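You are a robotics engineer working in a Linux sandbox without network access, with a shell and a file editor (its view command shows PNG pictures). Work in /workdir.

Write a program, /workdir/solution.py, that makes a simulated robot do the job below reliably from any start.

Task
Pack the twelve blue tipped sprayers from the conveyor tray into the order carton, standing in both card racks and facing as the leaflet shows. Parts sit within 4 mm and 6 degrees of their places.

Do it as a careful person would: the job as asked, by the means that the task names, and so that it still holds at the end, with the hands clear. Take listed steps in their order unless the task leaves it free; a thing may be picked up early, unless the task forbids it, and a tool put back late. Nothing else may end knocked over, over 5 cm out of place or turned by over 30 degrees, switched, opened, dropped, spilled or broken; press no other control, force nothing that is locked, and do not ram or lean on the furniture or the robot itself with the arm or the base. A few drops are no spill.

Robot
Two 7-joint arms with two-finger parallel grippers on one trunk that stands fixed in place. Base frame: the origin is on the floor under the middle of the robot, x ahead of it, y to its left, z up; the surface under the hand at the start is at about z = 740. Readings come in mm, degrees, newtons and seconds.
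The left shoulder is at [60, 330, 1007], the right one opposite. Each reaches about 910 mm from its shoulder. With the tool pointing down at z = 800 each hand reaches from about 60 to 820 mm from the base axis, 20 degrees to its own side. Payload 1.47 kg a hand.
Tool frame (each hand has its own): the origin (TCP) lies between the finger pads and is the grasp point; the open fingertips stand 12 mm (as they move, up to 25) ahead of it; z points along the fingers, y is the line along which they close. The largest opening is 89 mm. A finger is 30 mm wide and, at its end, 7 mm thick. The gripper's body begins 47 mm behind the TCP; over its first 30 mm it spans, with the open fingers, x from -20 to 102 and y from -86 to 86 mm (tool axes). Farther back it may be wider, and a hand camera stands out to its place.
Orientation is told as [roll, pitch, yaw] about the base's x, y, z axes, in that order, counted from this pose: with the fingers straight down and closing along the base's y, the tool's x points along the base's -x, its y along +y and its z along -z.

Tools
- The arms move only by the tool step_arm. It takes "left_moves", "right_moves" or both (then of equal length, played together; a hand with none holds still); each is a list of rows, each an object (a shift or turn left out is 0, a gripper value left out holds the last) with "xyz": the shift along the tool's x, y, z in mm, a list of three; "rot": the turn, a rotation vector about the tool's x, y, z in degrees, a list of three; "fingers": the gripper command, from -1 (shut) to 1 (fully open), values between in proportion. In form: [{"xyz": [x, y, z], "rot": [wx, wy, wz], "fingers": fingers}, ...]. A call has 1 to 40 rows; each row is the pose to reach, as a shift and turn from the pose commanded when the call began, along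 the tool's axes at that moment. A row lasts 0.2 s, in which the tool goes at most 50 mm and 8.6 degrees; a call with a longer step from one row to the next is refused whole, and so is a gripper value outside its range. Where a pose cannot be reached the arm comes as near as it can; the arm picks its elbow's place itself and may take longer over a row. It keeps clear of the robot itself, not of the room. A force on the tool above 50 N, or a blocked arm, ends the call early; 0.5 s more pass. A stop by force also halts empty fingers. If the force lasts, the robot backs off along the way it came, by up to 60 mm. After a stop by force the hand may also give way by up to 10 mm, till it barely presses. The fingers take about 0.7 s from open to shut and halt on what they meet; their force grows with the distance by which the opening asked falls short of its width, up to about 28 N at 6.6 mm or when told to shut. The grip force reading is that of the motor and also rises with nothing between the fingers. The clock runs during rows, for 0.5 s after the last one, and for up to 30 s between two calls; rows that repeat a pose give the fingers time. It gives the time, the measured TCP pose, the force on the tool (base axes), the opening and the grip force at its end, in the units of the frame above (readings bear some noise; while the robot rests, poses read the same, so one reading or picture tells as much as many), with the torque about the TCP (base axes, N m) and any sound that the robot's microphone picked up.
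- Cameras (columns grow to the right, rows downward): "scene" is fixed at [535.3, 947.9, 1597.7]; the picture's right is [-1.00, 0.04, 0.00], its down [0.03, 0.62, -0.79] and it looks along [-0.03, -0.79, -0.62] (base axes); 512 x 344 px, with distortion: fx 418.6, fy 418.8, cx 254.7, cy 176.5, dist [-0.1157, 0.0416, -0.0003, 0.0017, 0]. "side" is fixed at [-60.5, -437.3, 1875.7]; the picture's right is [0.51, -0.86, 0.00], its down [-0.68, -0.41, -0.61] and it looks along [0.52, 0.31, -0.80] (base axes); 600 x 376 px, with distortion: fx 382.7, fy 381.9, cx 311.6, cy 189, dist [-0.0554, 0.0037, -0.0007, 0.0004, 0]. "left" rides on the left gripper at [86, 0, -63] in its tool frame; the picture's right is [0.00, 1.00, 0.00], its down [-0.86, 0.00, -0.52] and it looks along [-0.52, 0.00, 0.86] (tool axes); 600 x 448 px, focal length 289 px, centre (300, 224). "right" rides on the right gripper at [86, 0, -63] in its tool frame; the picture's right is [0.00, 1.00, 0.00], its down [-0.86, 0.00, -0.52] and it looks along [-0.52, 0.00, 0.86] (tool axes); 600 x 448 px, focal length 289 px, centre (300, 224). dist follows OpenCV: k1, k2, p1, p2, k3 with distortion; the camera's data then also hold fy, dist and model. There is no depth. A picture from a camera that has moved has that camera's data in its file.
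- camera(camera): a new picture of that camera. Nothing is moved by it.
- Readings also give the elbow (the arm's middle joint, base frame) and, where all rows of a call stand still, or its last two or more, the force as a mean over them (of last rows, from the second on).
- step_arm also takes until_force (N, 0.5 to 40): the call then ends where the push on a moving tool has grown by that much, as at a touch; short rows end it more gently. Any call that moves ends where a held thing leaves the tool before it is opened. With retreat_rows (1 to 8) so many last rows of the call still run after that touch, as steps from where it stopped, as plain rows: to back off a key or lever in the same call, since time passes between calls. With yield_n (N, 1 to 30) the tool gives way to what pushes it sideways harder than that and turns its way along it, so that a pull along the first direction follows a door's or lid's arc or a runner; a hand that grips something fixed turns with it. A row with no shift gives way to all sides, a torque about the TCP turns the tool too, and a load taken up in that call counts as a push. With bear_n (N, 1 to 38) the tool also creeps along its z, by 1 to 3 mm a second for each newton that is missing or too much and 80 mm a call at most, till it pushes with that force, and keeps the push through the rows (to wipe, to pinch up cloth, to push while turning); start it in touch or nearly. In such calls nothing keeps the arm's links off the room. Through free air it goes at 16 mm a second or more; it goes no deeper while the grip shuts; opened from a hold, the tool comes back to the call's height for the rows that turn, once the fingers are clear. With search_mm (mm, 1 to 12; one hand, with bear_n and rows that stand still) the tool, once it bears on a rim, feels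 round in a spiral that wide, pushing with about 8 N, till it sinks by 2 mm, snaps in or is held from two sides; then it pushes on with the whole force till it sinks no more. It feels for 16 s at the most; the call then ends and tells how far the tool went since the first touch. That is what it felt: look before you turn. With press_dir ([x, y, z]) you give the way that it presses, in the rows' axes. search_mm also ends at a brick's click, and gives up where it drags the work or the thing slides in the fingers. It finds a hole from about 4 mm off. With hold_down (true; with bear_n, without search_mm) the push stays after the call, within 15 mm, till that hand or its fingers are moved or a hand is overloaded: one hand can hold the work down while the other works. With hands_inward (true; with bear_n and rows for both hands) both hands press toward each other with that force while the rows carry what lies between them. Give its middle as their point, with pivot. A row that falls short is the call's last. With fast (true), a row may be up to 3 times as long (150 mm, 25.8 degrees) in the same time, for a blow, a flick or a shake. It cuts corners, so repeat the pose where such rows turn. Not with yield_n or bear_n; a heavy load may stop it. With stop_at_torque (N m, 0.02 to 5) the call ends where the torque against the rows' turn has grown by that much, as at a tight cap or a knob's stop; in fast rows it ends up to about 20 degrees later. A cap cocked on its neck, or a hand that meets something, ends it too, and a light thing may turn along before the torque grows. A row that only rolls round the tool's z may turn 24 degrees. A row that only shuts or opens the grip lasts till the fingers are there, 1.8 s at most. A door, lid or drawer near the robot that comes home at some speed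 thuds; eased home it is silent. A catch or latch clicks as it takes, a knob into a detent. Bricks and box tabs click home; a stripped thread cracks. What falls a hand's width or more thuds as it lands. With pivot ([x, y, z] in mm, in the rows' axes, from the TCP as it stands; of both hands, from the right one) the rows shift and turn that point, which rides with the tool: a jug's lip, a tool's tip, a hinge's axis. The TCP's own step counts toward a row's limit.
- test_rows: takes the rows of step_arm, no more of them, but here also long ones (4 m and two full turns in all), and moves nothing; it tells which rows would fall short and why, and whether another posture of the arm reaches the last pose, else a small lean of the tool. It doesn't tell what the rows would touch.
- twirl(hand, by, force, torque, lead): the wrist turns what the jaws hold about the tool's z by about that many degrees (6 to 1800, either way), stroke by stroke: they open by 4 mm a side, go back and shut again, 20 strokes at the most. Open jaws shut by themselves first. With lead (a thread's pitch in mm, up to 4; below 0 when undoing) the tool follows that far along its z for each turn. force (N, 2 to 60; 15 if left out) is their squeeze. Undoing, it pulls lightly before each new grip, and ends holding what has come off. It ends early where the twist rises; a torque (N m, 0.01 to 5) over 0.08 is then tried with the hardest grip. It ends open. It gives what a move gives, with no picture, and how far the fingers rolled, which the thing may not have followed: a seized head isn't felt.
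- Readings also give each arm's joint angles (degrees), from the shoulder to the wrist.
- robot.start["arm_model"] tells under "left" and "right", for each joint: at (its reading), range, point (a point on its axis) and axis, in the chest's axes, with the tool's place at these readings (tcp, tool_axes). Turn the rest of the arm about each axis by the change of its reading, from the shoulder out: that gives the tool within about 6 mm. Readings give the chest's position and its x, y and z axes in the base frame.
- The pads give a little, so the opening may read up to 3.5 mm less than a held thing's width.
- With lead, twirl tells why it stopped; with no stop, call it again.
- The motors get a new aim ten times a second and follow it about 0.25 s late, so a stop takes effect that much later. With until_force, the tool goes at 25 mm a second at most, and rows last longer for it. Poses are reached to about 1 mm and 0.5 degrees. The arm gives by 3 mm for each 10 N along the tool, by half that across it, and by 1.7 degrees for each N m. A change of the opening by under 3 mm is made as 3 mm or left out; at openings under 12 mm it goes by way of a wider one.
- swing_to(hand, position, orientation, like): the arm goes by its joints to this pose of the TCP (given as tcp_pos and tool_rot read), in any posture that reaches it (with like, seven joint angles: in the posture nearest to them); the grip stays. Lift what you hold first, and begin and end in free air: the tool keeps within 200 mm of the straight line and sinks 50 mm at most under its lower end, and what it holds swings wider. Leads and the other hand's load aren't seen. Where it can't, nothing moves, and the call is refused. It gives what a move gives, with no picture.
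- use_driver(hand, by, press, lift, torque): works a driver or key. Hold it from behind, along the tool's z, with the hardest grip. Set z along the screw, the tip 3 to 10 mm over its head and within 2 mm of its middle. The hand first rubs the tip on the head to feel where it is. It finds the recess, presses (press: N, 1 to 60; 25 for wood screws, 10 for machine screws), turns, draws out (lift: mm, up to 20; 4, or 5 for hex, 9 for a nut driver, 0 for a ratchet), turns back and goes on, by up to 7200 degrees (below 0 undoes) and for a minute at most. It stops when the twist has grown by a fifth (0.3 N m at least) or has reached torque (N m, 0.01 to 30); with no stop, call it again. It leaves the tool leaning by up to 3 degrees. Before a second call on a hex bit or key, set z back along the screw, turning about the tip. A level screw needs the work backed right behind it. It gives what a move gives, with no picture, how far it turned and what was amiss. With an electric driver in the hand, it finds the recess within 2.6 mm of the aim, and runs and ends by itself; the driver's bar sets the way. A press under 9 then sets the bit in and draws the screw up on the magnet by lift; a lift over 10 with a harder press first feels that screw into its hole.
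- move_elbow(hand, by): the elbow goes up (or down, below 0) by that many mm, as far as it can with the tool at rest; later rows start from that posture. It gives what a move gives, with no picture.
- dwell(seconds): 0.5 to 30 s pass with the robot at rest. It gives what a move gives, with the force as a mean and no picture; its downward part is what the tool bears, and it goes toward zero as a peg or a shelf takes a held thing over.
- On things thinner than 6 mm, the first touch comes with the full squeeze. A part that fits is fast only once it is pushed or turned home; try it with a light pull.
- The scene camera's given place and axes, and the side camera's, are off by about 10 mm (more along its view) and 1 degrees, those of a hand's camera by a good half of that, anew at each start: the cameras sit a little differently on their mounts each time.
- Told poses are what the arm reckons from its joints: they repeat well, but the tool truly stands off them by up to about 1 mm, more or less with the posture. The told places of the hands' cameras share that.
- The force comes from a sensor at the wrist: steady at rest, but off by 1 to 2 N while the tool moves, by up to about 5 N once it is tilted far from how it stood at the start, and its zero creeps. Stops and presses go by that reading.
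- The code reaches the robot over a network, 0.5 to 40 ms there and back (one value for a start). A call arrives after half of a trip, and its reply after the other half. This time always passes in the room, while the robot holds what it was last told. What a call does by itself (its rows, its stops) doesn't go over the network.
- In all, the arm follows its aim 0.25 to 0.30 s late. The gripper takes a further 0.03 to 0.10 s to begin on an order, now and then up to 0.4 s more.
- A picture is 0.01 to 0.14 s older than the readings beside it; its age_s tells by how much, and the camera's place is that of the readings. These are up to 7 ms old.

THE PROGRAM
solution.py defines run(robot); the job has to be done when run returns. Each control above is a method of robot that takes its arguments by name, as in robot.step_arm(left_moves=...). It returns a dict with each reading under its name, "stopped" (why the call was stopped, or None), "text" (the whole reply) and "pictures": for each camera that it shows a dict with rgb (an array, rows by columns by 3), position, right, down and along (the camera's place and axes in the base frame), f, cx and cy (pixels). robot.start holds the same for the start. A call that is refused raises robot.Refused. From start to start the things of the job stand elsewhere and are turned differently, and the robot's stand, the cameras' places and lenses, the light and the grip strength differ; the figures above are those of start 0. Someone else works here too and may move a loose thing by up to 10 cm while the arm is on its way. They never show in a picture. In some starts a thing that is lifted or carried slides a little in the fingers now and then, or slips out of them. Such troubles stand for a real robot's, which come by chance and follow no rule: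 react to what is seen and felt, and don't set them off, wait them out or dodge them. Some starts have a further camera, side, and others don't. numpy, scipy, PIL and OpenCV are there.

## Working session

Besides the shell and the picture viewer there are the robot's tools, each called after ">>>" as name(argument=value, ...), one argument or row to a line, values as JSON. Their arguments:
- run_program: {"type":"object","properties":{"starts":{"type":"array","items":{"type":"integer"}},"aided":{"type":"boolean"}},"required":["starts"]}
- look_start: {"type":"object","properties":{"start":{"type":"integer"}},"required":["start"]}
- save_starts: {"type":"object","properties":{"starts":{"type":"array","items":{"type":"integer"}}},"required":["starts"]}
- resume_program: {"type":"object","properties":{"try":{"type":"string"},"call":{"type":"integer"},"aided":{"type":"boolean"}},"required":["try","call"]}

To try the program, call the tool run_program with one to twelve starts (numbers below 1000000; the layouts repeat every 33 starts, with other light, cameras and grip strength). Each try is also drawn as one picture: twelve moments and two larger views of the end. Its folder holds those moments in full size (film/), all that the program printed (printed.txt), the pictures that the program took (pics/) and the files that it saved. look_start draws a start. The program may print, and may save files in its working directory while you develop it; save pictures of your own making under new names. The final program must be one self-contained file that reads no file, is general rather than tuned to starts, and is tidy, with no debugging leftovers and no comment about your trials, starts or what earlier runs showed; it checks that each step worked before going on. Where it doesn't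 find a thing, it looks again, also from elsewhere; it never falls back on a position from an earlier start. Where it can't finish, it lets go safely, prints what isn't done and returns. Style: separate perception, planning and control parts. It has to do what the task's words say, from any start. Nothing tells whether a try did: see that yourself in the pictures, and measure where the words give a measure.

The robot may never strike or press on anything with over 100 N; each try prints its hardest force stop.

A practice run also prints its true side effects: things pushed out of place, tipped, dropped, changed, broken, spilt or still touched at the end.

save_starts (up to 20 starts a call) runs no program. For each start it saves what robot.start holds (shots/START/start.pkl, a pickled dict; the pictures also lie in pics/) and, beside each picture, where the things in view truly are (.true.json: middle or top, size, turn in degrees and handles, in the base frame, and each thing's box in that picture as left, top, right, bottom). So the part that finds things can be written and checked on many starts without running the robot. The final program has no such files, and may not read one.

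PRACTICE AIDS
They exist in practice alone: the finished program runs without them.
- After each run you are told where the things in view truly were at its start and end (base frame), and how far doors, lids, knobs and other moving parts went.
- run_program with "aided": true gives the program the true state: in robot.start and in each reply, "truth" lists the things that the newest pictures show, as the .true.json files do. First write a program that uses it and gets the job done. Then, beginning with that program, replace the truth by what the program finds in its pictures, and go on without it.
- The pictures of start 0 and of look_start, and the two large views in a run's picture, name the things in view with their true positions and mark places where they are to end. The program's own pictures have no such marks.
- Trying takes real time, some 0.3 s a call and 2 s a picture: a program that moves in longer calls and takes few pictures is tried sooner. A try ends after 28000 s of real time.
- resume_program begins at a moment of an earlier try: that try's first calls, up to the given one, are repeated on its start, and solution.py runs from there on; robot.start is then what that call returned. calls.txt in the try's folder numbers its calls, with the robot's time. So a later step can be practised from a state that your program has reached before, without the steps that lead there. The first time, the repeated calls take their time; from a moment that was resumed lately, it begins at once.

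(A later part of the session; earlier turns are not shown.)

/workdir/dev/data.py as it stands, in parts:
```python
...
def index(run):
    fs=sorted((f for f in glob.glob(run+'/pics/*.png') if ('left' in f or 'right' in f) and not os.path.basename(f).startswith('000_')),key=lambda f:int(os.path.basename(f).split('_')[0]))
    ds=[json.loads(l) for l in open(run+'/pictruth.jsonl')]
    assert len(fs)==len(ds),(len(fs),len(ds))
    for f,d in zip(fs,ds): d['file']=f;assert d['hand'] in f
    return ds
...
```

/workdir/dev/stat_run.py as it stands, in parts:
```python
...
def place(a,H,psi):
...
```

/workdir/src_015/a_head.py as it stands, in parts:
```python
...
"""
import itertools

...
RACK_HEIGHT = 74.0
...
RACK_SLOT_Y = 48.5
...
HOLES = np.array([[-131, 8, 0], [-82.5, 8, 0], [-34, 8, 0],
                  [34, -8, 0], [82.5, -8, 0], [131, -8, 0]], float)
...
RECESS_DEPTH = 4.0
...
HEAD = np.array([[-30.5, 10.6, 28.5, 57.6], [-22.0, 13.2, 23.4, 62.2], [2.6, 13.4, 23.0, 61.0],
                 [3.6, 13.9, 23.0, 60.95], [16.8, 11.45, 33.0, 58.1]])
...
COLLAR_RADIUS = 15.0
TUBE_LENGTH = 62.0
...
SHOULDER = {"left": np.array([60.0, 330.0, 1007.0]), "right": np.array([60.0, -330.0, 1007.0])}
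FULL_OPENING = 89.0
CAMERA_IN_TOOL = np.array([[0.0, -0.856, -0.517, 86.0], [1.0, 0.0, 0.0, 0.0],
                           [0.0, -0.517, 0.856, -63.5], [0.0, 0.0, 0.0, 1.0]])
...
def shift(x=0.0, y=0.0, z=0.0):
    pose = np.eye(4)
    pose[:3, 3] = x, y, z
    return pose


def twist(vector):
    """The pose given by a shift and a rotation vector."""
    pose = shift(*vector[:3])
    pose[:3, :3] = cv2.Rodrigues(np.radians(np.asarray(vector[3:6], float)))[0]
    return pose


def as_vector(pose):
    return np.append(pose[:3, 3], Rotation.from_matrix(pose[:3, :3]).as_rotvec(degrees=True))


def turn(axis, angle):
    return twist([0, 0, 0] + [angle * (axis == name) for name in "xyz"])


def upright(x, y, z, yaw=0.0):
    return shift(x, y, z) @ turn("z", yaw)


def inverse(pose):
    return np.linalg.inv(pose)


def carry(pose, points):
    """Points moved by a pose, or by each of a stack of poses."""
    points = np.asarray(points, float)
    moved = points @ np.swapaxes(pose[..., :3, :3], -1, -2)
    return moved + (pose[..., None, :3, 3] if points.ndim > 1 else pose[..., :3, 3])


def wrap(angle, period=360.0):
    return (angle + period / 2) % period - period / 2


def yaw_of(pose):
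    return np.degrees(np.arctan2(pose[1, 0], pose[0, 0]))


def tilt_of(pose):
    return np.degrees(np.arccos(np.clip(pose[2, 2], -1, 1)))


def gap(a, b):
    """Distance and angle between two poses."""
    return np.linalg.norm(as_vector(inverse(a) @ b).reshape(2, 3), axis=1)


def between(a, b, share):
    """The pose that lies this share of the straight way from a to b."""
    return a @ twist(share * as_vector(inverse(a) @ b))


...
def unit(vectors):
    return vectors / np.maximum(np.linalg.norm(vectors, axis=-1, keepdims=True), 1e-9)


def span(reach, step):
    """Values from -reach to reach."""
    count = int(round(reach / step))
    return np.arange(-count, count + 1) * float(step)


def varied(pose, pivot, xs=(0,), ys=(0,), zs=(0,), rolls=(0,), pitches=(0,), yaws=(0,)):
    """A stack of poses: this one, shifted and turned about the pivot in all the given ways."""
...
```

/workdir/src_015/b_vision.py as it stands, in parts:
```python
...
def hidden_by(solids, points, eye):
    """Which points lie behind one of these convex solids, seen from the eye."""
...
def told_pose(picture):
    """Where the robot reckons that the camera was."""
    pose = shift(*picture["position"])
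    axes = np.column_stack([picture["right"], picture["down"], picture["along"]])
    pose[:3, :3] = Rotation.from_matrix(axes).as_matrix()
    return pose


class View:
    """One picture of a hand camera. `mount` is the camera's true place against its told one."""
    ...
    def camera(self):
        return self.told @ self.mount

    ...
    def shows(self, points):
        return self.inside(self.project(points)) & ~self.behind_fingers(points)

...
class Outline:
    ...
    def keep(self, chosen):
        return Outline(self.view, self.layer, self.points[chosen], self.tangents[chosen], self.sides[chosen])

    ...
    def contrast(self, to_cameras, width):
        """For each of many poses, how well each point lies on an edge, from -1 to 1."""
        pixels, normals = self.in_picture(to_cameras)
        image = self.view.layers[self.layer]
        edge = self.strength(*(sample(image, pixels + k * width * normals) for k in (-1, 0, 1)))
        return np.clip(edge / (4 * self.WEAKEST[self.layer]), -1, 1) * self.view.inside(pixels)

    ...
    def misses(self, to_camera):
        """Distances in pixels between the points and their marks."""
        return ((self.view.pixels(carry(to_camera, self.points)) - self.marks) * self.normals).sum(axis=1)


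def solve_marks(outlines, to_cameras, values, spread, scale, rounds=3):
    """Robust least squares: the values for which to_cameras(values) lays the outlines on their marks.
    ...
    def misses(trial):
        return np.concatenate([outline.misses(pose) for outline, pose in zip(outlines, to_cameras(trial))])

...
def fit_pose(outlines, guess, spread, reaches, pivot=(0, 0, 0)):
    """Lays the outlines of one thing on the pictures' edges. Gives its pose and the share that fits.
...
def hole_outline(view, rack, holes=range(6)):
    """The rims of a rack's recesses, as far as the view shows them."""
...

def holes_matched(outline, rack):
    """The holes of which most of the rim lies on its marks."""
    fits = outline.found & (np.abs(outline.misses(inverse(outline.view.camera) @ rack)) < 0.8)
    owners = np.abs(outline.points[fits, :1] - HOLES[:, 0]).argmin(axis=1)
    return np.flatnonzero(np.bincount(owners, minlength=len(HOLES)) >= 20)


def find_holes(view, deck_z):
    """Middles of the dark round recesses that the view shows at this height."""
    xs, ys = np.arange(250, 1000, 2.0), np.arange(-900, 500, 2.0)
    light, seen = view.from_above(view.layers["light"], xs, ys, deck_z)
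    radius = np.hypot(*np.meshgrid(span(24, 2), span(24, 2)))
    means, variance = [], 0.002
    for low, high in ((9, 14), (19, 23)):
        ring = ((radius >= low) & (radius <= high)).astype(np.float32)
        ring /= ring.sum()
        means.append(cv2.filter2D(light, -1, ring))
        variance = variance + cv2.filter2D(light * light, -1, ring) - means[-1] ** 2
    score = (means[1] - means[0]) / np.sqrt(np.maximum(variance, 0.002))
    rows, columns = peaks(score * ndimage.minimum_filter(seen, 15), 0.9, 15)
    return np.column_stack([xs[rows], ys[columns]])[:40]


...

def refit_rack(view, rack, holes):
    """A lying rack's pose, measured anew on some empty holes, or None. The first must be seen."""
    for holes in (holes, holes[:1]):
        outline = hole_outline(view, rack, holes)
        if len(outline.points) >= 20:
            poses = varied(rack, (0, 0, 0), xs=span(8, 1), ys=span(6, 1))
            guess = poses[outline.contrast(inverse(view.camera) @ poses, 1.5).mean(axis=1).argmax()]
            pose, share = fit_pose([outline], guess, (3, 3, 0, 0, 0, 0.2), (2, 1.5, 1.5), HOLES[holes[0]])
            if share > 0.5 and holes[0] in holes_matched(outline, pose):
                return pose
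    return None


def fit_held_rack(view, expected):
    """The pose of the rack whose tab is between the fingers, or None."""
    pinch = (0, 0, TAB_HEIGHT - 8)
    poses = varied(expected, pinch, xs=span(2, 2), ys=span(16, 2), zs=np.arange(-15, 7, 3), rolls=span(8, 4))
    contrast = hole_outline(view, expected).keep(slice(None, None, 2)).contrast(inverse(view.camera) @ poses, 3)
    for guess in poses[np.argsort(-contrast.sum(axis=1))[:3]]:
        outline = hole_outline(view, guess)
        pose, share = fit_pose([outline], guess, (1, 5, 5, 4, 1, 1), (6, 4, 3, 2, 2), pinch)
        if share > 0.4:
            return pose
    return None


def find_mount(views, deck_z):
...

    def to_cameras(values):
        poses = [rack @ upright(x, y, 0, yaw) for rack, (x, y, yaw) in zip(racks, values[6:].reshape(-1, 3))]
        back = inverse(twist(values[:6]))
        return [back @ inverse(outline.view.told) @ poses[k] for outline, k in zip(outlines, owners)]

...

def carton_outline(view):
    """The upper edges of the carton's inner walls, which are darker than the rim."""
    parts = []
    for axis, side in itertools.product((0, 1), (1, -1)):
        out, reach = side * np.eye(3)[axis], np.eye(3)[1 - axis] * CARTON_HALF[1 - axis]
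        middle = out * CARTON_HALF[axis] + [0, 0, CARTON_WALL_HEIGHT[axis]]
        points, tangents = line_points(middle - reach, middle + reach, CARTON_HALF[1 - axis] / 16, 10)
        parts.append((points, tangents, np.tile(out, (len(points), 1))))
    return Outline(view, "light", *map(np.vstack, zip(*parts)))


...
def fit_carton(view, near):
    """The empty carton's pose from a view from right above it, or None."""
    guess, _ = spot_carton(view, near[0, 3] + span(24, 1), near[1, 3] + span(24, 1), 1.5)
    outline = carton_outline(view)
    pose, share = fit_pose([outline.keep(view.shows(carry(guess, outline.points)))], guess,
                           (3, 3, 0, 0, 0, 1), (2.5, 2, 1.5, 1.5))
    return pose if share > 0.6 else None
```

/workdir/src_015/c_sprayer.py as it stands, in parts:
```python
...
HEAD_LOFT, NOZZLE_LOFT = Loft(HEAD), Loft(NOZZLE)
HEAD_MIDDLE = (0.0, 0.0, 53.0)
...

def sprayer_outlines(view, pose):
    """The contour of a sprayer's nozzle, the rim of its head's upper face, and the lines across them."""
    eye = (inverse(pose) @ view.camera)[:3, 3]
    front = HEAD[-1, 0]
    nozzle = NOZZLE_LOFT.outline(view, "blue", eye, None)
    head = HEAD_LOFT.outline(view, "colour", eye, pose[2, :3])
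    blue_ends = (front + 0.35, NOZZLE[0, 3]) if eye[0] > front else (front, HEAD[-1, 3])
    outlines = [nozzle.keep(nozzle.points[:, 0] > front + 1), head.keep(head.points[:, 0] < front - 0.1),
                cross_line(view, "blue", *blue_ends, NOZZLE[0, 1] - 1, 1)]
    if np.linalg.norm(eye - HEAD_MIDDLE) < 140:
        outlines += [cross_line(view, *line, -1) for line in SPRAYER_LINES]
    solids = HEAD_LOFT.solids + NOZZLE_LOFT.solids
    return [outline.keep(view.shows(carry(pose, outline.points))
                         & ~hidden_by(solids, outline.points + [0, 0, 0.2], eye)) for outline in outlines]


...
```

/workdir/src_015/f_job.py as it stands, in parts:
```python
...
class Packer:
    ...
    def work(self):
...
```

```bash
cd /workdir && python - <<'EOF'
import re
p='src/b_vision.py'; s=open(p).read()

old=s[s.index('def refit_rack('):s.index('def fit_held_rack(')]
new='''def refit_rack(view, rack, hole, holes, hidden=None):
    """A standing rack's pose, measured anew for one hole on some empty ones, and which of these were seen.

    hidden(points) tells which points lie behind something else.
    """
    outline = hole_outline(view, rack, holes)
    if hidden is not None:
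        outline = outline.keep(~hidden(carry(rack, outline.points)))
    if len(outline.points) < 12:
        return rack, []
    poses = varied(rack, (0, 0, 0), xs=span(7, 0.5), ys=span(7, 0.5))
    guess = poses[outline.contrast(inverse(view.camera) @ poses, 1.5).mean(axis=1).argmax()]
    pose, _ = fit_pose([outline], guess, (3, 3, 0, 0, 0, 0.2), (2, 1.5, 1.5), HOLES[hole])
    return pose, holes_matched(outline, pose, 12)


'''
s=s.replace(old,new)

old=s[s.index('def holes_matched('):s.index('def find_holes(')]
new='''def holes_matched(outline, rack, least=20):
    """The holes of whose rims most of the visible points, and at least so many, lie on their marks."""
    fits = outline.found & (np.abs(outline.misses(inverse(outline.view.camera) @ rack)) < 0.8)
    owners = np.abs(outline.points[:, :1] - HOLES[:, 0]).argmin(axis=1)
    fitting, visible = (np.bincount(chosen, minlength=len(HOLES)) for chosen in (owners[fits], owners))
    return [int(hole) for hole in np.flatnonzero(fitting >= np.maximum(least, 0.55 * visible))]


'''
s=s.replace(old,new)

old=s[s.index('    def to_cameras(values):\n        poses = [rack @ upright'):s.index('def carton_outline(')]
new='''    # Unknown are the mount, what the arm is off by in each view, and where the racks stand.
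    def to_cameras(values):
        mount, *errors = map(twist, values[:6 + 6 * len(views)].reshape(-1, 6))
        backs = {view: inverse(view.tool @ error @ inverse(view.tool) @ view.told @ mount)
                 for view, error in zip(views, errors)}
        poses = [rack @ upright(x, y, 0, yaw)
                 for rack, (x, y, yaw) in zip(racks, values[-3 * len(racks):].reshape(-1, 3))]
        return [backs[outline.view] @ poses[k] for outline, k in zip(outlines, owners)]

    spread = np.array([5] * 3 + [0.6] * 3 + ([0.5] * 3 + [0.2] * 3) * len(views) + [20, 20, 3] * len(racks))
    values, share = np.zeros(len(spread)), 0.0
    for scale in (10, 3, 1, 0.6):
        values, share = solve_marks(outlines, to_cameras, values, spread, scale)
    return twist(values[:6]) if share > 0.55 else None


'''
s=s.replace(old,new)
s=s.replace('''"""The empty carton's pose from a view from right above it, or None."""''','''"""The carton's pose from a view from right above it, or None."""''')
open(p,'w').write(s)

p='src/c_sprayer.py'; s=open(p).read()
s=s.replace('''def sprayer_outlines(view, pose):''','''def behind_sprayer(view, pose, points):
    """Which points a sprayer's head and nozzle hide."""
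    back = inverse(pose)
    return hidden_by(HEAD_LOFT.solids + NOZZLE_LOFT.solids, carry(back, points), (back @ view.camera)[:3, 3])


def sprayer_outlines(view, pose):''')
s=s.replace('''    solids = HEAD_LOFT.solids + NOZZLE_LOFT.solids
    return [outline.keep(view.shows(carry(pose, outline.points))
                         & ~hidden_by(solids, outline.points + [0, 0, 0.2], eye)) for outline in outlines]
''','''    places = [carry(pose, outline.points + [0, 0, 0.2]) for outline in outlines]
    return [outline.keep(view.shows(points) & ~behind_sprayer(view, pose, points))
            for outline, points in zip(outlines, places)]
''')
open(p,'w').write(s)
EOF
cat > src/d_plan.py <<'EOF'
# ======================================================================================
# Planning
# ======================================================================================

class Trouble(Exception):
    """A step did not work."""


class Dropped(Trouble):
    """The held thing has left the fingers."""


REACH = 643.0
FINGERS_DOWN = np.diag([1.0, -1.0, -1.0, 1.0])


def hand_pose(heading, lean):
    """Fingers down, the camera toward the heading, and the wrist leaning away from the camera."""
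    return turn("z", heading) @ turn("y", -lean) @ FINGERS_DOWN


HOME = {"left": (shift(440, 450, 1100) @ hand_pose(-90, 25), [0, -5, -10, 105, 25, 75, -95]),
        "right": (shift(440, -470, 1100) @ hand_pose(90, 25), [0, -5, 10, 105, 25, 75, -95])}


# ---- Paths and reach ----------------------------------------------------------------

def straight_path(corners, step):
    """Poses on straight lines through the corners, at most `step` mm, and as many degrees up to 8, apart."""
    path = corners[:1]
    for start, end in zip(corners, corners[1:]):
        count = int(max(1, *np.ceil(gap(start, end) / (step, min(step, 8.0)))))
        path += [between(start, end, k / count) for k in range(1, count + 1)]
    return path


def nearest_on_path(path, pose):
    points = []
    for start, end in zip(path, path[1:]):
        along = end[:3, 3] - start[:3, 3]
        share = (pose[:3, 3] - start[:3, 3]) @ along / max(along @ along, 1e-9)
        points.append(between(start, end, np.clip(share, 0, 1)))
    return min(points, key=lambda point: gap(point, pose).sum())


def stretch(hand, tool):
    """How far upper arm and forearm have to span for this pose of the tool."""
    axis = tool[:3, 2]
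    wrist = tool[:3, 3] - 247 * axis - SHOULDER[hand]
    along = wrist @ axis
    return np.hypot(np.sqrt(wrist @ wrist - along ** 2) - 76, along)


def wrist_turn(hand, tool):
    """The angle between the camera's side of the hand and the way from the shoulder; it must stay below 165."""
    outward = tool[:2, 3] - SHOULDER[hand][:2]
    return abs(wrap(yaw_of(tool) - np.degrees(np.arctan2(outward[1], outward[0]))))


def within_reach(hand, tool):
    """The pose, moved level toward the shoulder as far as the reach demands."""
    inward = unit(np.append(SHOULDER[hand][:2] - tool[:2, 3], 0))
    for distance in range(0, 400, 4):
        if stretch(hand, shift(*distance * inward) @ tool) <= REACH:
            return shift(*distance * inward) @ tool
    raise Trouble("a pose is out of reach")


def least_tilt(hand, tools, start=0.0):
    """The smallest tilt toward the robot, from the start on, at which all of tools(tilt) are within reach."""
    for tilt in np.arange(start, 40, 0.5):
        if all(stretch(hand, tool) <= REACH for tool in tools(tilt)):
            return tilt
    raise Trouble("a place is out of reach")


def tipped(pose, tilt, pivot):
    """The pose, tipped toward the robot about a point."""
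    return shift(*pivot) @ turn("y", -tilt) @ inverse(shift(*pivot)) @ pose


def ring(radius, count):
    """Level shifts all around a place."""
    angles = np.radians(np.arange(count) * 360 / count)
    return [shift(radius * np.cos(angle), radius * np.sin(angle), 0) for angle in angles]


# ---- Views --------------------------------------------------------------------------

def viewpoint(hand, x, y, z, heading, lean=25):
    """The tool's pose that brings the camera to a place, or as near to it as the arm reaches.

    The heading counts toward the other arm's side.
    """
    turned = hand_pose(heading if hand == "right" else -heading, lean)
    return within_reach(hand, shift(*np.array([x, y, z]) - carry(turned, CAMERA_IN_TOOL[:3, 3])) @ turned)


def survey_points(hand, x, y, z):
    """Views of one spot from several sides and heights, as needed to find a camera's mount."""
    side = 1 if hand == "right" else -1
    views = ((0, 0, 0, 90, 25), (-50, -40, -30, 45, 32), (30, 0, -90, 0, 12), (-60, 30, 0, -35, 25),
             (-20, -70, -50, 20, 25), (0, 50, -40, 105, 10), (0, 0, -100, 85, 25))
    return [viewpoint(hand, x + dx, y + side * dy, z + dz, heading, lean) for dx, dy, dz, heading, lean in views]


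# ---- Racks --------------------------------------------------------------------------

TAB_GRIP_HEIGHT = 44.0
TAB_NIP_HEIGHT = 66.0            # with the fingertips alone, which fit between two sprayers
RACK_CARRY_HEIGHT = 164.0        # over its place in the carton


def slot_of(carton, index):
    """The place of the left or the right rack."""
    return carton @ shift(0, (1, -1)[index] * RACK_SLOT_Y, RACK_HEIGHT)


def rack_error(rack, slot):
    """How far a rack's holes are from their places at the most."""
    return np.linalg.norm(carry(rack, HOLES) - carry(slot, HOLES), axis=1).max()


def rack_grip(rack, grip, tilt):
    return tipped(rack @ grip, tilt, (rack @ grip)[:3, 3])


def plan_rack_grip(rack, height, goals):
    """How to hold a rack that is to pass these poses: the tool's pose in its frame, and the tilt to get at it."""
    plans = []
    for heading, lean in itertools.product((90, -90), (0, 8, 16, 24)):
        grip = shift(0, 0, height) @ hand_pose(heading, lean)
        if wrist_turn("right", rack @ grip) > 150 or any(stretch("right", goal @ grip) > REACH for goal in goals):
            continue
        with contextlib.suppress(Trouble):
            tilt = least_tilt("right", lambda t: [shift(0, 0, up) @ rack_grip(rack, grip, t) for up in (0, 45)])
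            plans.append((tilt + lean / 20 + (heading < 0), grip, tilt))
    if not plans:
        raise Trouble("a rack is out of reach")
    return min(plans, key=lambda plan: plan[0])[1:]


# ---- Sprayers -----------------------------------------------------------------------

Place = collections.namedtuple("Place", "rack hole heading")

# The far half with the tips to the left, then the near half. No sprayer stands behind the one being set.
PLACES = ([Place(rack, hole, 90) for hole in (5, 4, 3) for rack in (0, 1)]
          + [Place(rack, hole, -90) for hole in (2, 1, 0) for rack in (1, 0)])
# The left hand takes every sprayer from the tray. Those for the far half it hands on by way of this place.
RELAY = Place(0, 1, 0)

SPRAYER_GRIP = shift(-7, 0, 58) @ hand_pose(0, 25)
CARRY_TIP_Z = 935.0
WALL_TILT = 4.5                  # keeps the outer finger off the carton's end wall


def seat_of(rack, place):
    return rack @ upright(*HOLES[place.hole] - [0, 0, RECESS_DEPTH], place.heading)


def wall_tilt(place):
    return {0: -WALL_TILT, len(HOLES) - 1: WALL_TILT}.get(place.hole, 0.0)


def between_fingers(held):
    """A sprayer's pose in the tool's frame, as it is when the shut fingers have centred and aligned its head."""
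    slid = SPRAYER_GRIP @ held
    x, _, z = carry(slid, HEAD_MIDDLE)
    pitch = np.degrees(np.arctan2(-slid[2, 0], slid[0, 0]))
    return inverse(SPRAYER_GRIP) @ shift(x, 0, z) @ turn("y", pitch) @ inverse(shift(*HEAD_MIDDLE))


def around_head(sprayer, grip, tilt):
    """The tool's pose with the tilted, open fingers on either side of a sprayer's head."""
    return tipped(sprayer @ grip, tilt, carry(sprayer, HEAD_MIDDLE))


def opening_around_head(tilt, play):
    return 2 * HEAD[:, 1].max() + 21 * abs(np.sin(np.radians(tilt))) + 2 * play


class Passage:
    """A sprayer's way into or out of its hole, tipped toward the robot no more than walls and reach demand."""

    def __init__(self, hand, seat, held=inverse(SPRAYER_GRIP), tilt=0.0):
        self.hand, self.seat, self.grip = hand, seat, inverse(held)
        self.tilt = least_tilt(hand, lambda t: [around_head(seat, self.grip, t) @ shift(0, 0, -up) for up in (0, 25)],
                               tilt)

    def seated(self, tilt):
        """The sprayer on the edge of its collar, which leans clear of the recess's rim."""
        edge = self.seat[:3, 3] - [np.sign(tilt) * COLLAR_RADIUS, 0, 0]
        return shift(0.6 * RECESS_DEPTH * np.tan(np.radians(tilt))) @ tipped(self.seat, tilt, edge)

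    def tool(self, lift):
        """The tool's pose with the sprayer drawn up along its tube by so much."""
        def tool(tilt):
            return self.seated(tilt) @ shift(0, 0, lift) @ self.grip

        return tool(least_tilt(self.hand, lambda tilt: [tool(tilt)], self.tilt))

    def aloft(self, tip_z):
        """The tool's pose with the tube's tip at this height right over the hole."""
        tip = np.append(self.seat[:2, 3], tip_z)

        def tool(tilt):
            return tipped(upright(*tip + [0, 0, TUBE_LENGTH], yaw_of(self.seat)), tilt, tip) @ self.grip

        return tool(least_tilt(self.hand, lambda tilt: [tool(tilt)]))

    def lift_at(self, tool):
        """How far the sprayer is from being seated at this pose of the tool."""
        return (inverse(self.seated(self.tilt)) @ tool @ inverse(self.grip))[2, 3]


EOF
sed -i 's/^import itertools$/import collections\nimport contextlib\nimport itertools/' src/a_head.py
cat > src/e_arm.py <<'EOF'
# ======================================================================================
# Control
# ======================================================================================

class Arm:
    """Moves one arm by poses in the base frame and takes its camera's pictures."""
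    LEVEL = np.diag([-1.0, 1.0, -1.0])

    def __init__(self, robot, hand):
        self.robot, self.hand = robot, hand
        self.reading = robot.start
        self.aim = self.pose         # the pose last commanded, from which the next rows count
        self.camera_in_tool = inverse(self.pose) @ told_pose(robot.start["pictures"][hand])
        self.mount = np.eye(4)       # the camera's true place against its told one
        self.held = None             # the held thing's pose in the tool's frame
        self.width = 0.0             # the opening at which it was gripped
        self.source = None           # where it was taken from

    @property
    def pose(self):
        pose = shift(*self.reading[self.hand + "_tcp_pos"])
        turned = Rotation.from_euler("xyz", self.reading[self.hand + "_tool_rot"], degrees=True)
        pose[:3, :3] = turned.as_matrix() @ self.LEVEL
        return pose

    @property
    def opening(self):
        return self.reading[self.hand + "_opening"]

    def call(self, tool, **arguments):
        try:
            self.reading = tool(**arguments)
        except self.robot.Refused as refusal:
            raise Trouble(f"the {self.hand} arm refused a move: {refusal}") from refusal

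    def check_hold(self):
        if self.held is not None and (self.opening < self.width / 2 or "left the tool" in str(self.reading["stopped"])):
            self.held, self.aim = None, self.pose
            raise Dropped(f"something slipped out of the {self.hand} hand")

    def play(self, targets, step, opening=None, **options):
        """Leads the tool through the targets in straight lines. Tells why it was stopped, if it was."""
        path = straight_path([self.aim, *targets], step)
        while len(path) > 1:
            part, path = path[:39], path[38:]
            vectors = [as_vector(inverse(self.aim) @ pose).tolist() for pose in part[1:] + part[-1:] * 2]
            fingers = {} if opening is None else {"fingers": 2 * opening / FULL_OPENING - 1}
            rows = [{"xyz": vector[:3], "rot": vector[3:], **fingers} for vector in vectors]
            self.call(self.robot.step_arm, **{self.hand + "_moves": rows}, **options)
            stopped = self.reading["stopped"]
            self.aim = nearest_on_path(part, self.pose) if stopped else between(part[-1], self.pose, 0.4)
            if (gap(self.aim, self.pose) > (2.0, 1.2)).any():
                self.aim = self.pose
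            self.check_hold()
            if stopped:
                return stopped
        return None

    def move(self, *targets, step=45.0, opening=None):
        """A move through free air."""
        for way in (targets, targets[-1:]):
            stopped = self.play(way, step, opening)
            if stopped and "force" in stopped:
                raise Trouble(f"the {self.hand} hand met something: {stopped}")
            if not stopped and (gap(self.pose, targets[-1]) < (3, 2)).all():
                return
        raise Trouble(f"the {self.hand} arm did not get where it should")

    def touch(self, *targets, step=5.0, force=3.0):
        """A slow move that ends at the first touch. Tells whether it touched."""
        return bool(self.play(targets, step, until_force=force))

    def feel(self, target, step=5.0, force=3.0):
        """A slow move that ends where a touch is felt twice at the same spot. Tells whether it was."""
        last = None
        for _ in range(6):
            if not self.touch(target, step=step, force=force):
                return False
            if gap(self.aim, target)[0] < 1 or last is not None and gap(last, self.pose)[0] < 1.5:
                break
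            last, step = self.pose, min(step, 2.5)
        return True

    def open(self, opening):
        self.held = None
        self.call(self.robot.step_arm, **{self.hand + "_moves": [{"fingers": 2 * opening / FULL_OPENING - 1}]})

    def seize(self, held, widths):
        """Shuts the fingers on a thing with this pose in the tool's frame. Tells whether its width is as expected."""
        former = self.opening
        self.open(0)
        if widths[0] < self.opening < widths[1]:
            self.held, self.width, self.source = held, self.opening, self.pose @ held
        else:
            self.open(former)
        return self.held is not None

    def back_off(self, distance, step=10.0):
        """Draws the hand back along its fingers."""
        self.move(self.aim @ shift(0, 0, -distance), step=step)

    def lift(self, height, step=15.0):
        """Raises the held thing along its own upright axis."""
        self.move(self.aim @ self.held @ shift(0, 0, height) @ inverse(self.held), step=step)

    def rise(self, z, step=45.0):
        if self.aim[2, 3] < z - 3:
            self.move(within_reach(self.hand, shift(0, 0, z - self.aim[2, 3]) @ self.aim), step=step)

    def go_home(self):
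        """To the waiting place beside the work, in a posture from which all later moves are possible."""
        home, posture = HOME[self.hand]
        if (gap(home, self.pose) < (5, 3)).all():
            return
        self.rise(1010 if self.held is None else 1100)
        angles = Rotation.from_matrix(home[:3, :3] @ self.LEVEL).as_euler("xyz", degrees=True)
        self.call(self.robot.swing_to, hand=self.hand, position=home[:3, 3].tolist(), orientation=angles.tolist(),
                  like=posture)
        self.aim = home if (gap(home, self.pose) < (3, 2)).all() else self.pose
        self.check_hold()

    def look(self):
        picture = self.robot.camera(camera=self.hand)["pictures"][self.hand]
        return View(picture, self.camera_in_tool, self.mount, self.opening)

    def look_from(self, *targets, **options):
        self.move(*targets, **options)
        return self.look()


EOF
python - <<'EOF'
import sys; sys.path[:0]=['/workdir']
src=''.join(open('/workdir/src/'+f).read() for f in ('a_head.py','b_vision.py','c_sprayer.py','d_plan.py'))
exec(src)
for cx,cy in ((535,0),(585,0),(635,0),(635,-150),(685,-200),(685,-100),(685,-50),(685,0),(735,-100),(735,0)):
    carton=shift(cx,cy,746); out=[]
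    for p in PLACES[:6]:
        seat=seat_of(slot_of(carton,p.rack),p)
        try:
            P=Passage('right',seat,tilt=wall_tilt(p)); out.append('%.0f/%.0f/%.0f'%(P.tilt,tilt_of(P.tool(80)@SPRAYER_GRIP.copy().T.T@inverse(SPRAYER_GRIP)@inverse(SPRAYER_GRIP)),tilt_of(P.aloft(935)@inverse(SPRAYER_GRIP))))
        except Trouble: out.append('X')
    L=[]
    for p in PLACES[6:8]+[RELAY]:
        try: P=Passage('left',seat_of(slot_of(carton,p.rack),p));L.append('%.0f/%.0f'%(P.tilt,tilt_of(P.aloft(935)@inverse(SPRAYER_GRIP))))
        except Trouble: L.append('X')
    T=[]
    for y in (215,389):
        try: P=Passage('left',upright(cx+101,cy+y,850,-90));T.append('%.0f/%.0f'%(P.tilt,tilt_of(P.aloft(935)@inverse(SPRAYER_GRIP))))
        except Trouble: T.append('X')
    R=[]
    for k,e in ((0,-80),(1,3)):
        slot=slot_of(carton,k)
        try: g,t=plan_rack_grip(upright(600,-400,814),44,[slot@shift(0,0,15),slot@shift(0,e,164)]);R.append('%.0f'%(180-tilt_of(g)))
        except Trouble: R.append('X')
        try: g,t=plan_rack_grip(slot,66,[slot@shift(0,0,5)]);R.append('(%.0f %.0f)'%(180-tilt_of(g),t))
        except Trouble: R.append('X')
    print(cx,cy,out,'left',L,'tray',T,'rack',R)
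EOF
```

```text
535 0 ['4/5/0', '4/5/0', '0/0/0', '0/0/0', '0/0/0', '0/0/0'] left ['0/0', '0/0', '0/0'] tray ['0/0', '0/0'] rack ['0', '(0 0)', '0', '(0 0)']
585 0 ['4/5/8', '4/5/2', '0/0/0', '0/0/0', '0/0/0', '0/0/0'] left ['0/0', '0/0', '0/0'] tray ['0/0', '0/0'] rack ['0', '(0 0)', '0', '(0 0)']
635 0 ['11/11/15', '4/5/10', '0/2/8', '0/0/2', '0/0/0', '0/0/0'] left ['0/0', '0/0', '0/0'] tray ['0/2', '0/7'] rack ['0', '(0 0)', '0', '(0 0)']
635 -150 ['4/5/9', '4/5/7', '0/0/1', '0/0/0', '0/0/0', '0/0/0'] left ['0/3', '0/0', '0/0'] tray ['0/5', '0/3'] rack ['0', '(0 0)', '0', '(0 0)']
685 -200 ['12/12/15', '11/11/15', '0/2/8', '0/2/8', '0/0/1', '0/0/1'] left ['13/18', '0/6', '0/0'] tray ['12/15', '6/10'] rack ['0', '(0 0)', '0', '(0 0)']
685 -100 ['16/16/18', '12/12/15', '4/5/10', '0/2/8', '0/0/2', '0/0/1'] left ['0/6', '0/0', '0/0'] tray ['6/12', '6/11'] rack ['0', '(0 0)', '0', '(0 0)']
685 -50 ['20/20/20', '14/14/16', '7/7/13', '2/3/9', '0/0/5', '0/0/2'] left ['0/1', '0/0', '0/0'] tray ['6/10', '8/12'] rack ['8', '(8 0)', '8', '(0 0)']
685 0 ['26/26/23', '16/16/18', '12/12/16', '4/5/10', '0/2/8', '0/0/3'] left ['0/0', '0/0', '0/0'] tray ['6/10', '10/14'] rack ['16', '(16 0)', '16', '(0 0)']
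735 -100 ['32/32/26', '26/26/23', '16/16/18', '12/12/16', '4/5/10', '0/2/8'] left ['7/13', '0/5', '0/0'] tray ['20/19', '18/18'] rack ['X', '(24 0)', 'X', '(8 0)']
735 0 ['X', '32/32/26', '26/26/24', '16/16/18', '12/12/16', '4/5/10'] left ['0/5', '0/0', '0/0'] tray ['18/18', '22/21'] rack ['X', 'X', 'X', '(24 0)']
```

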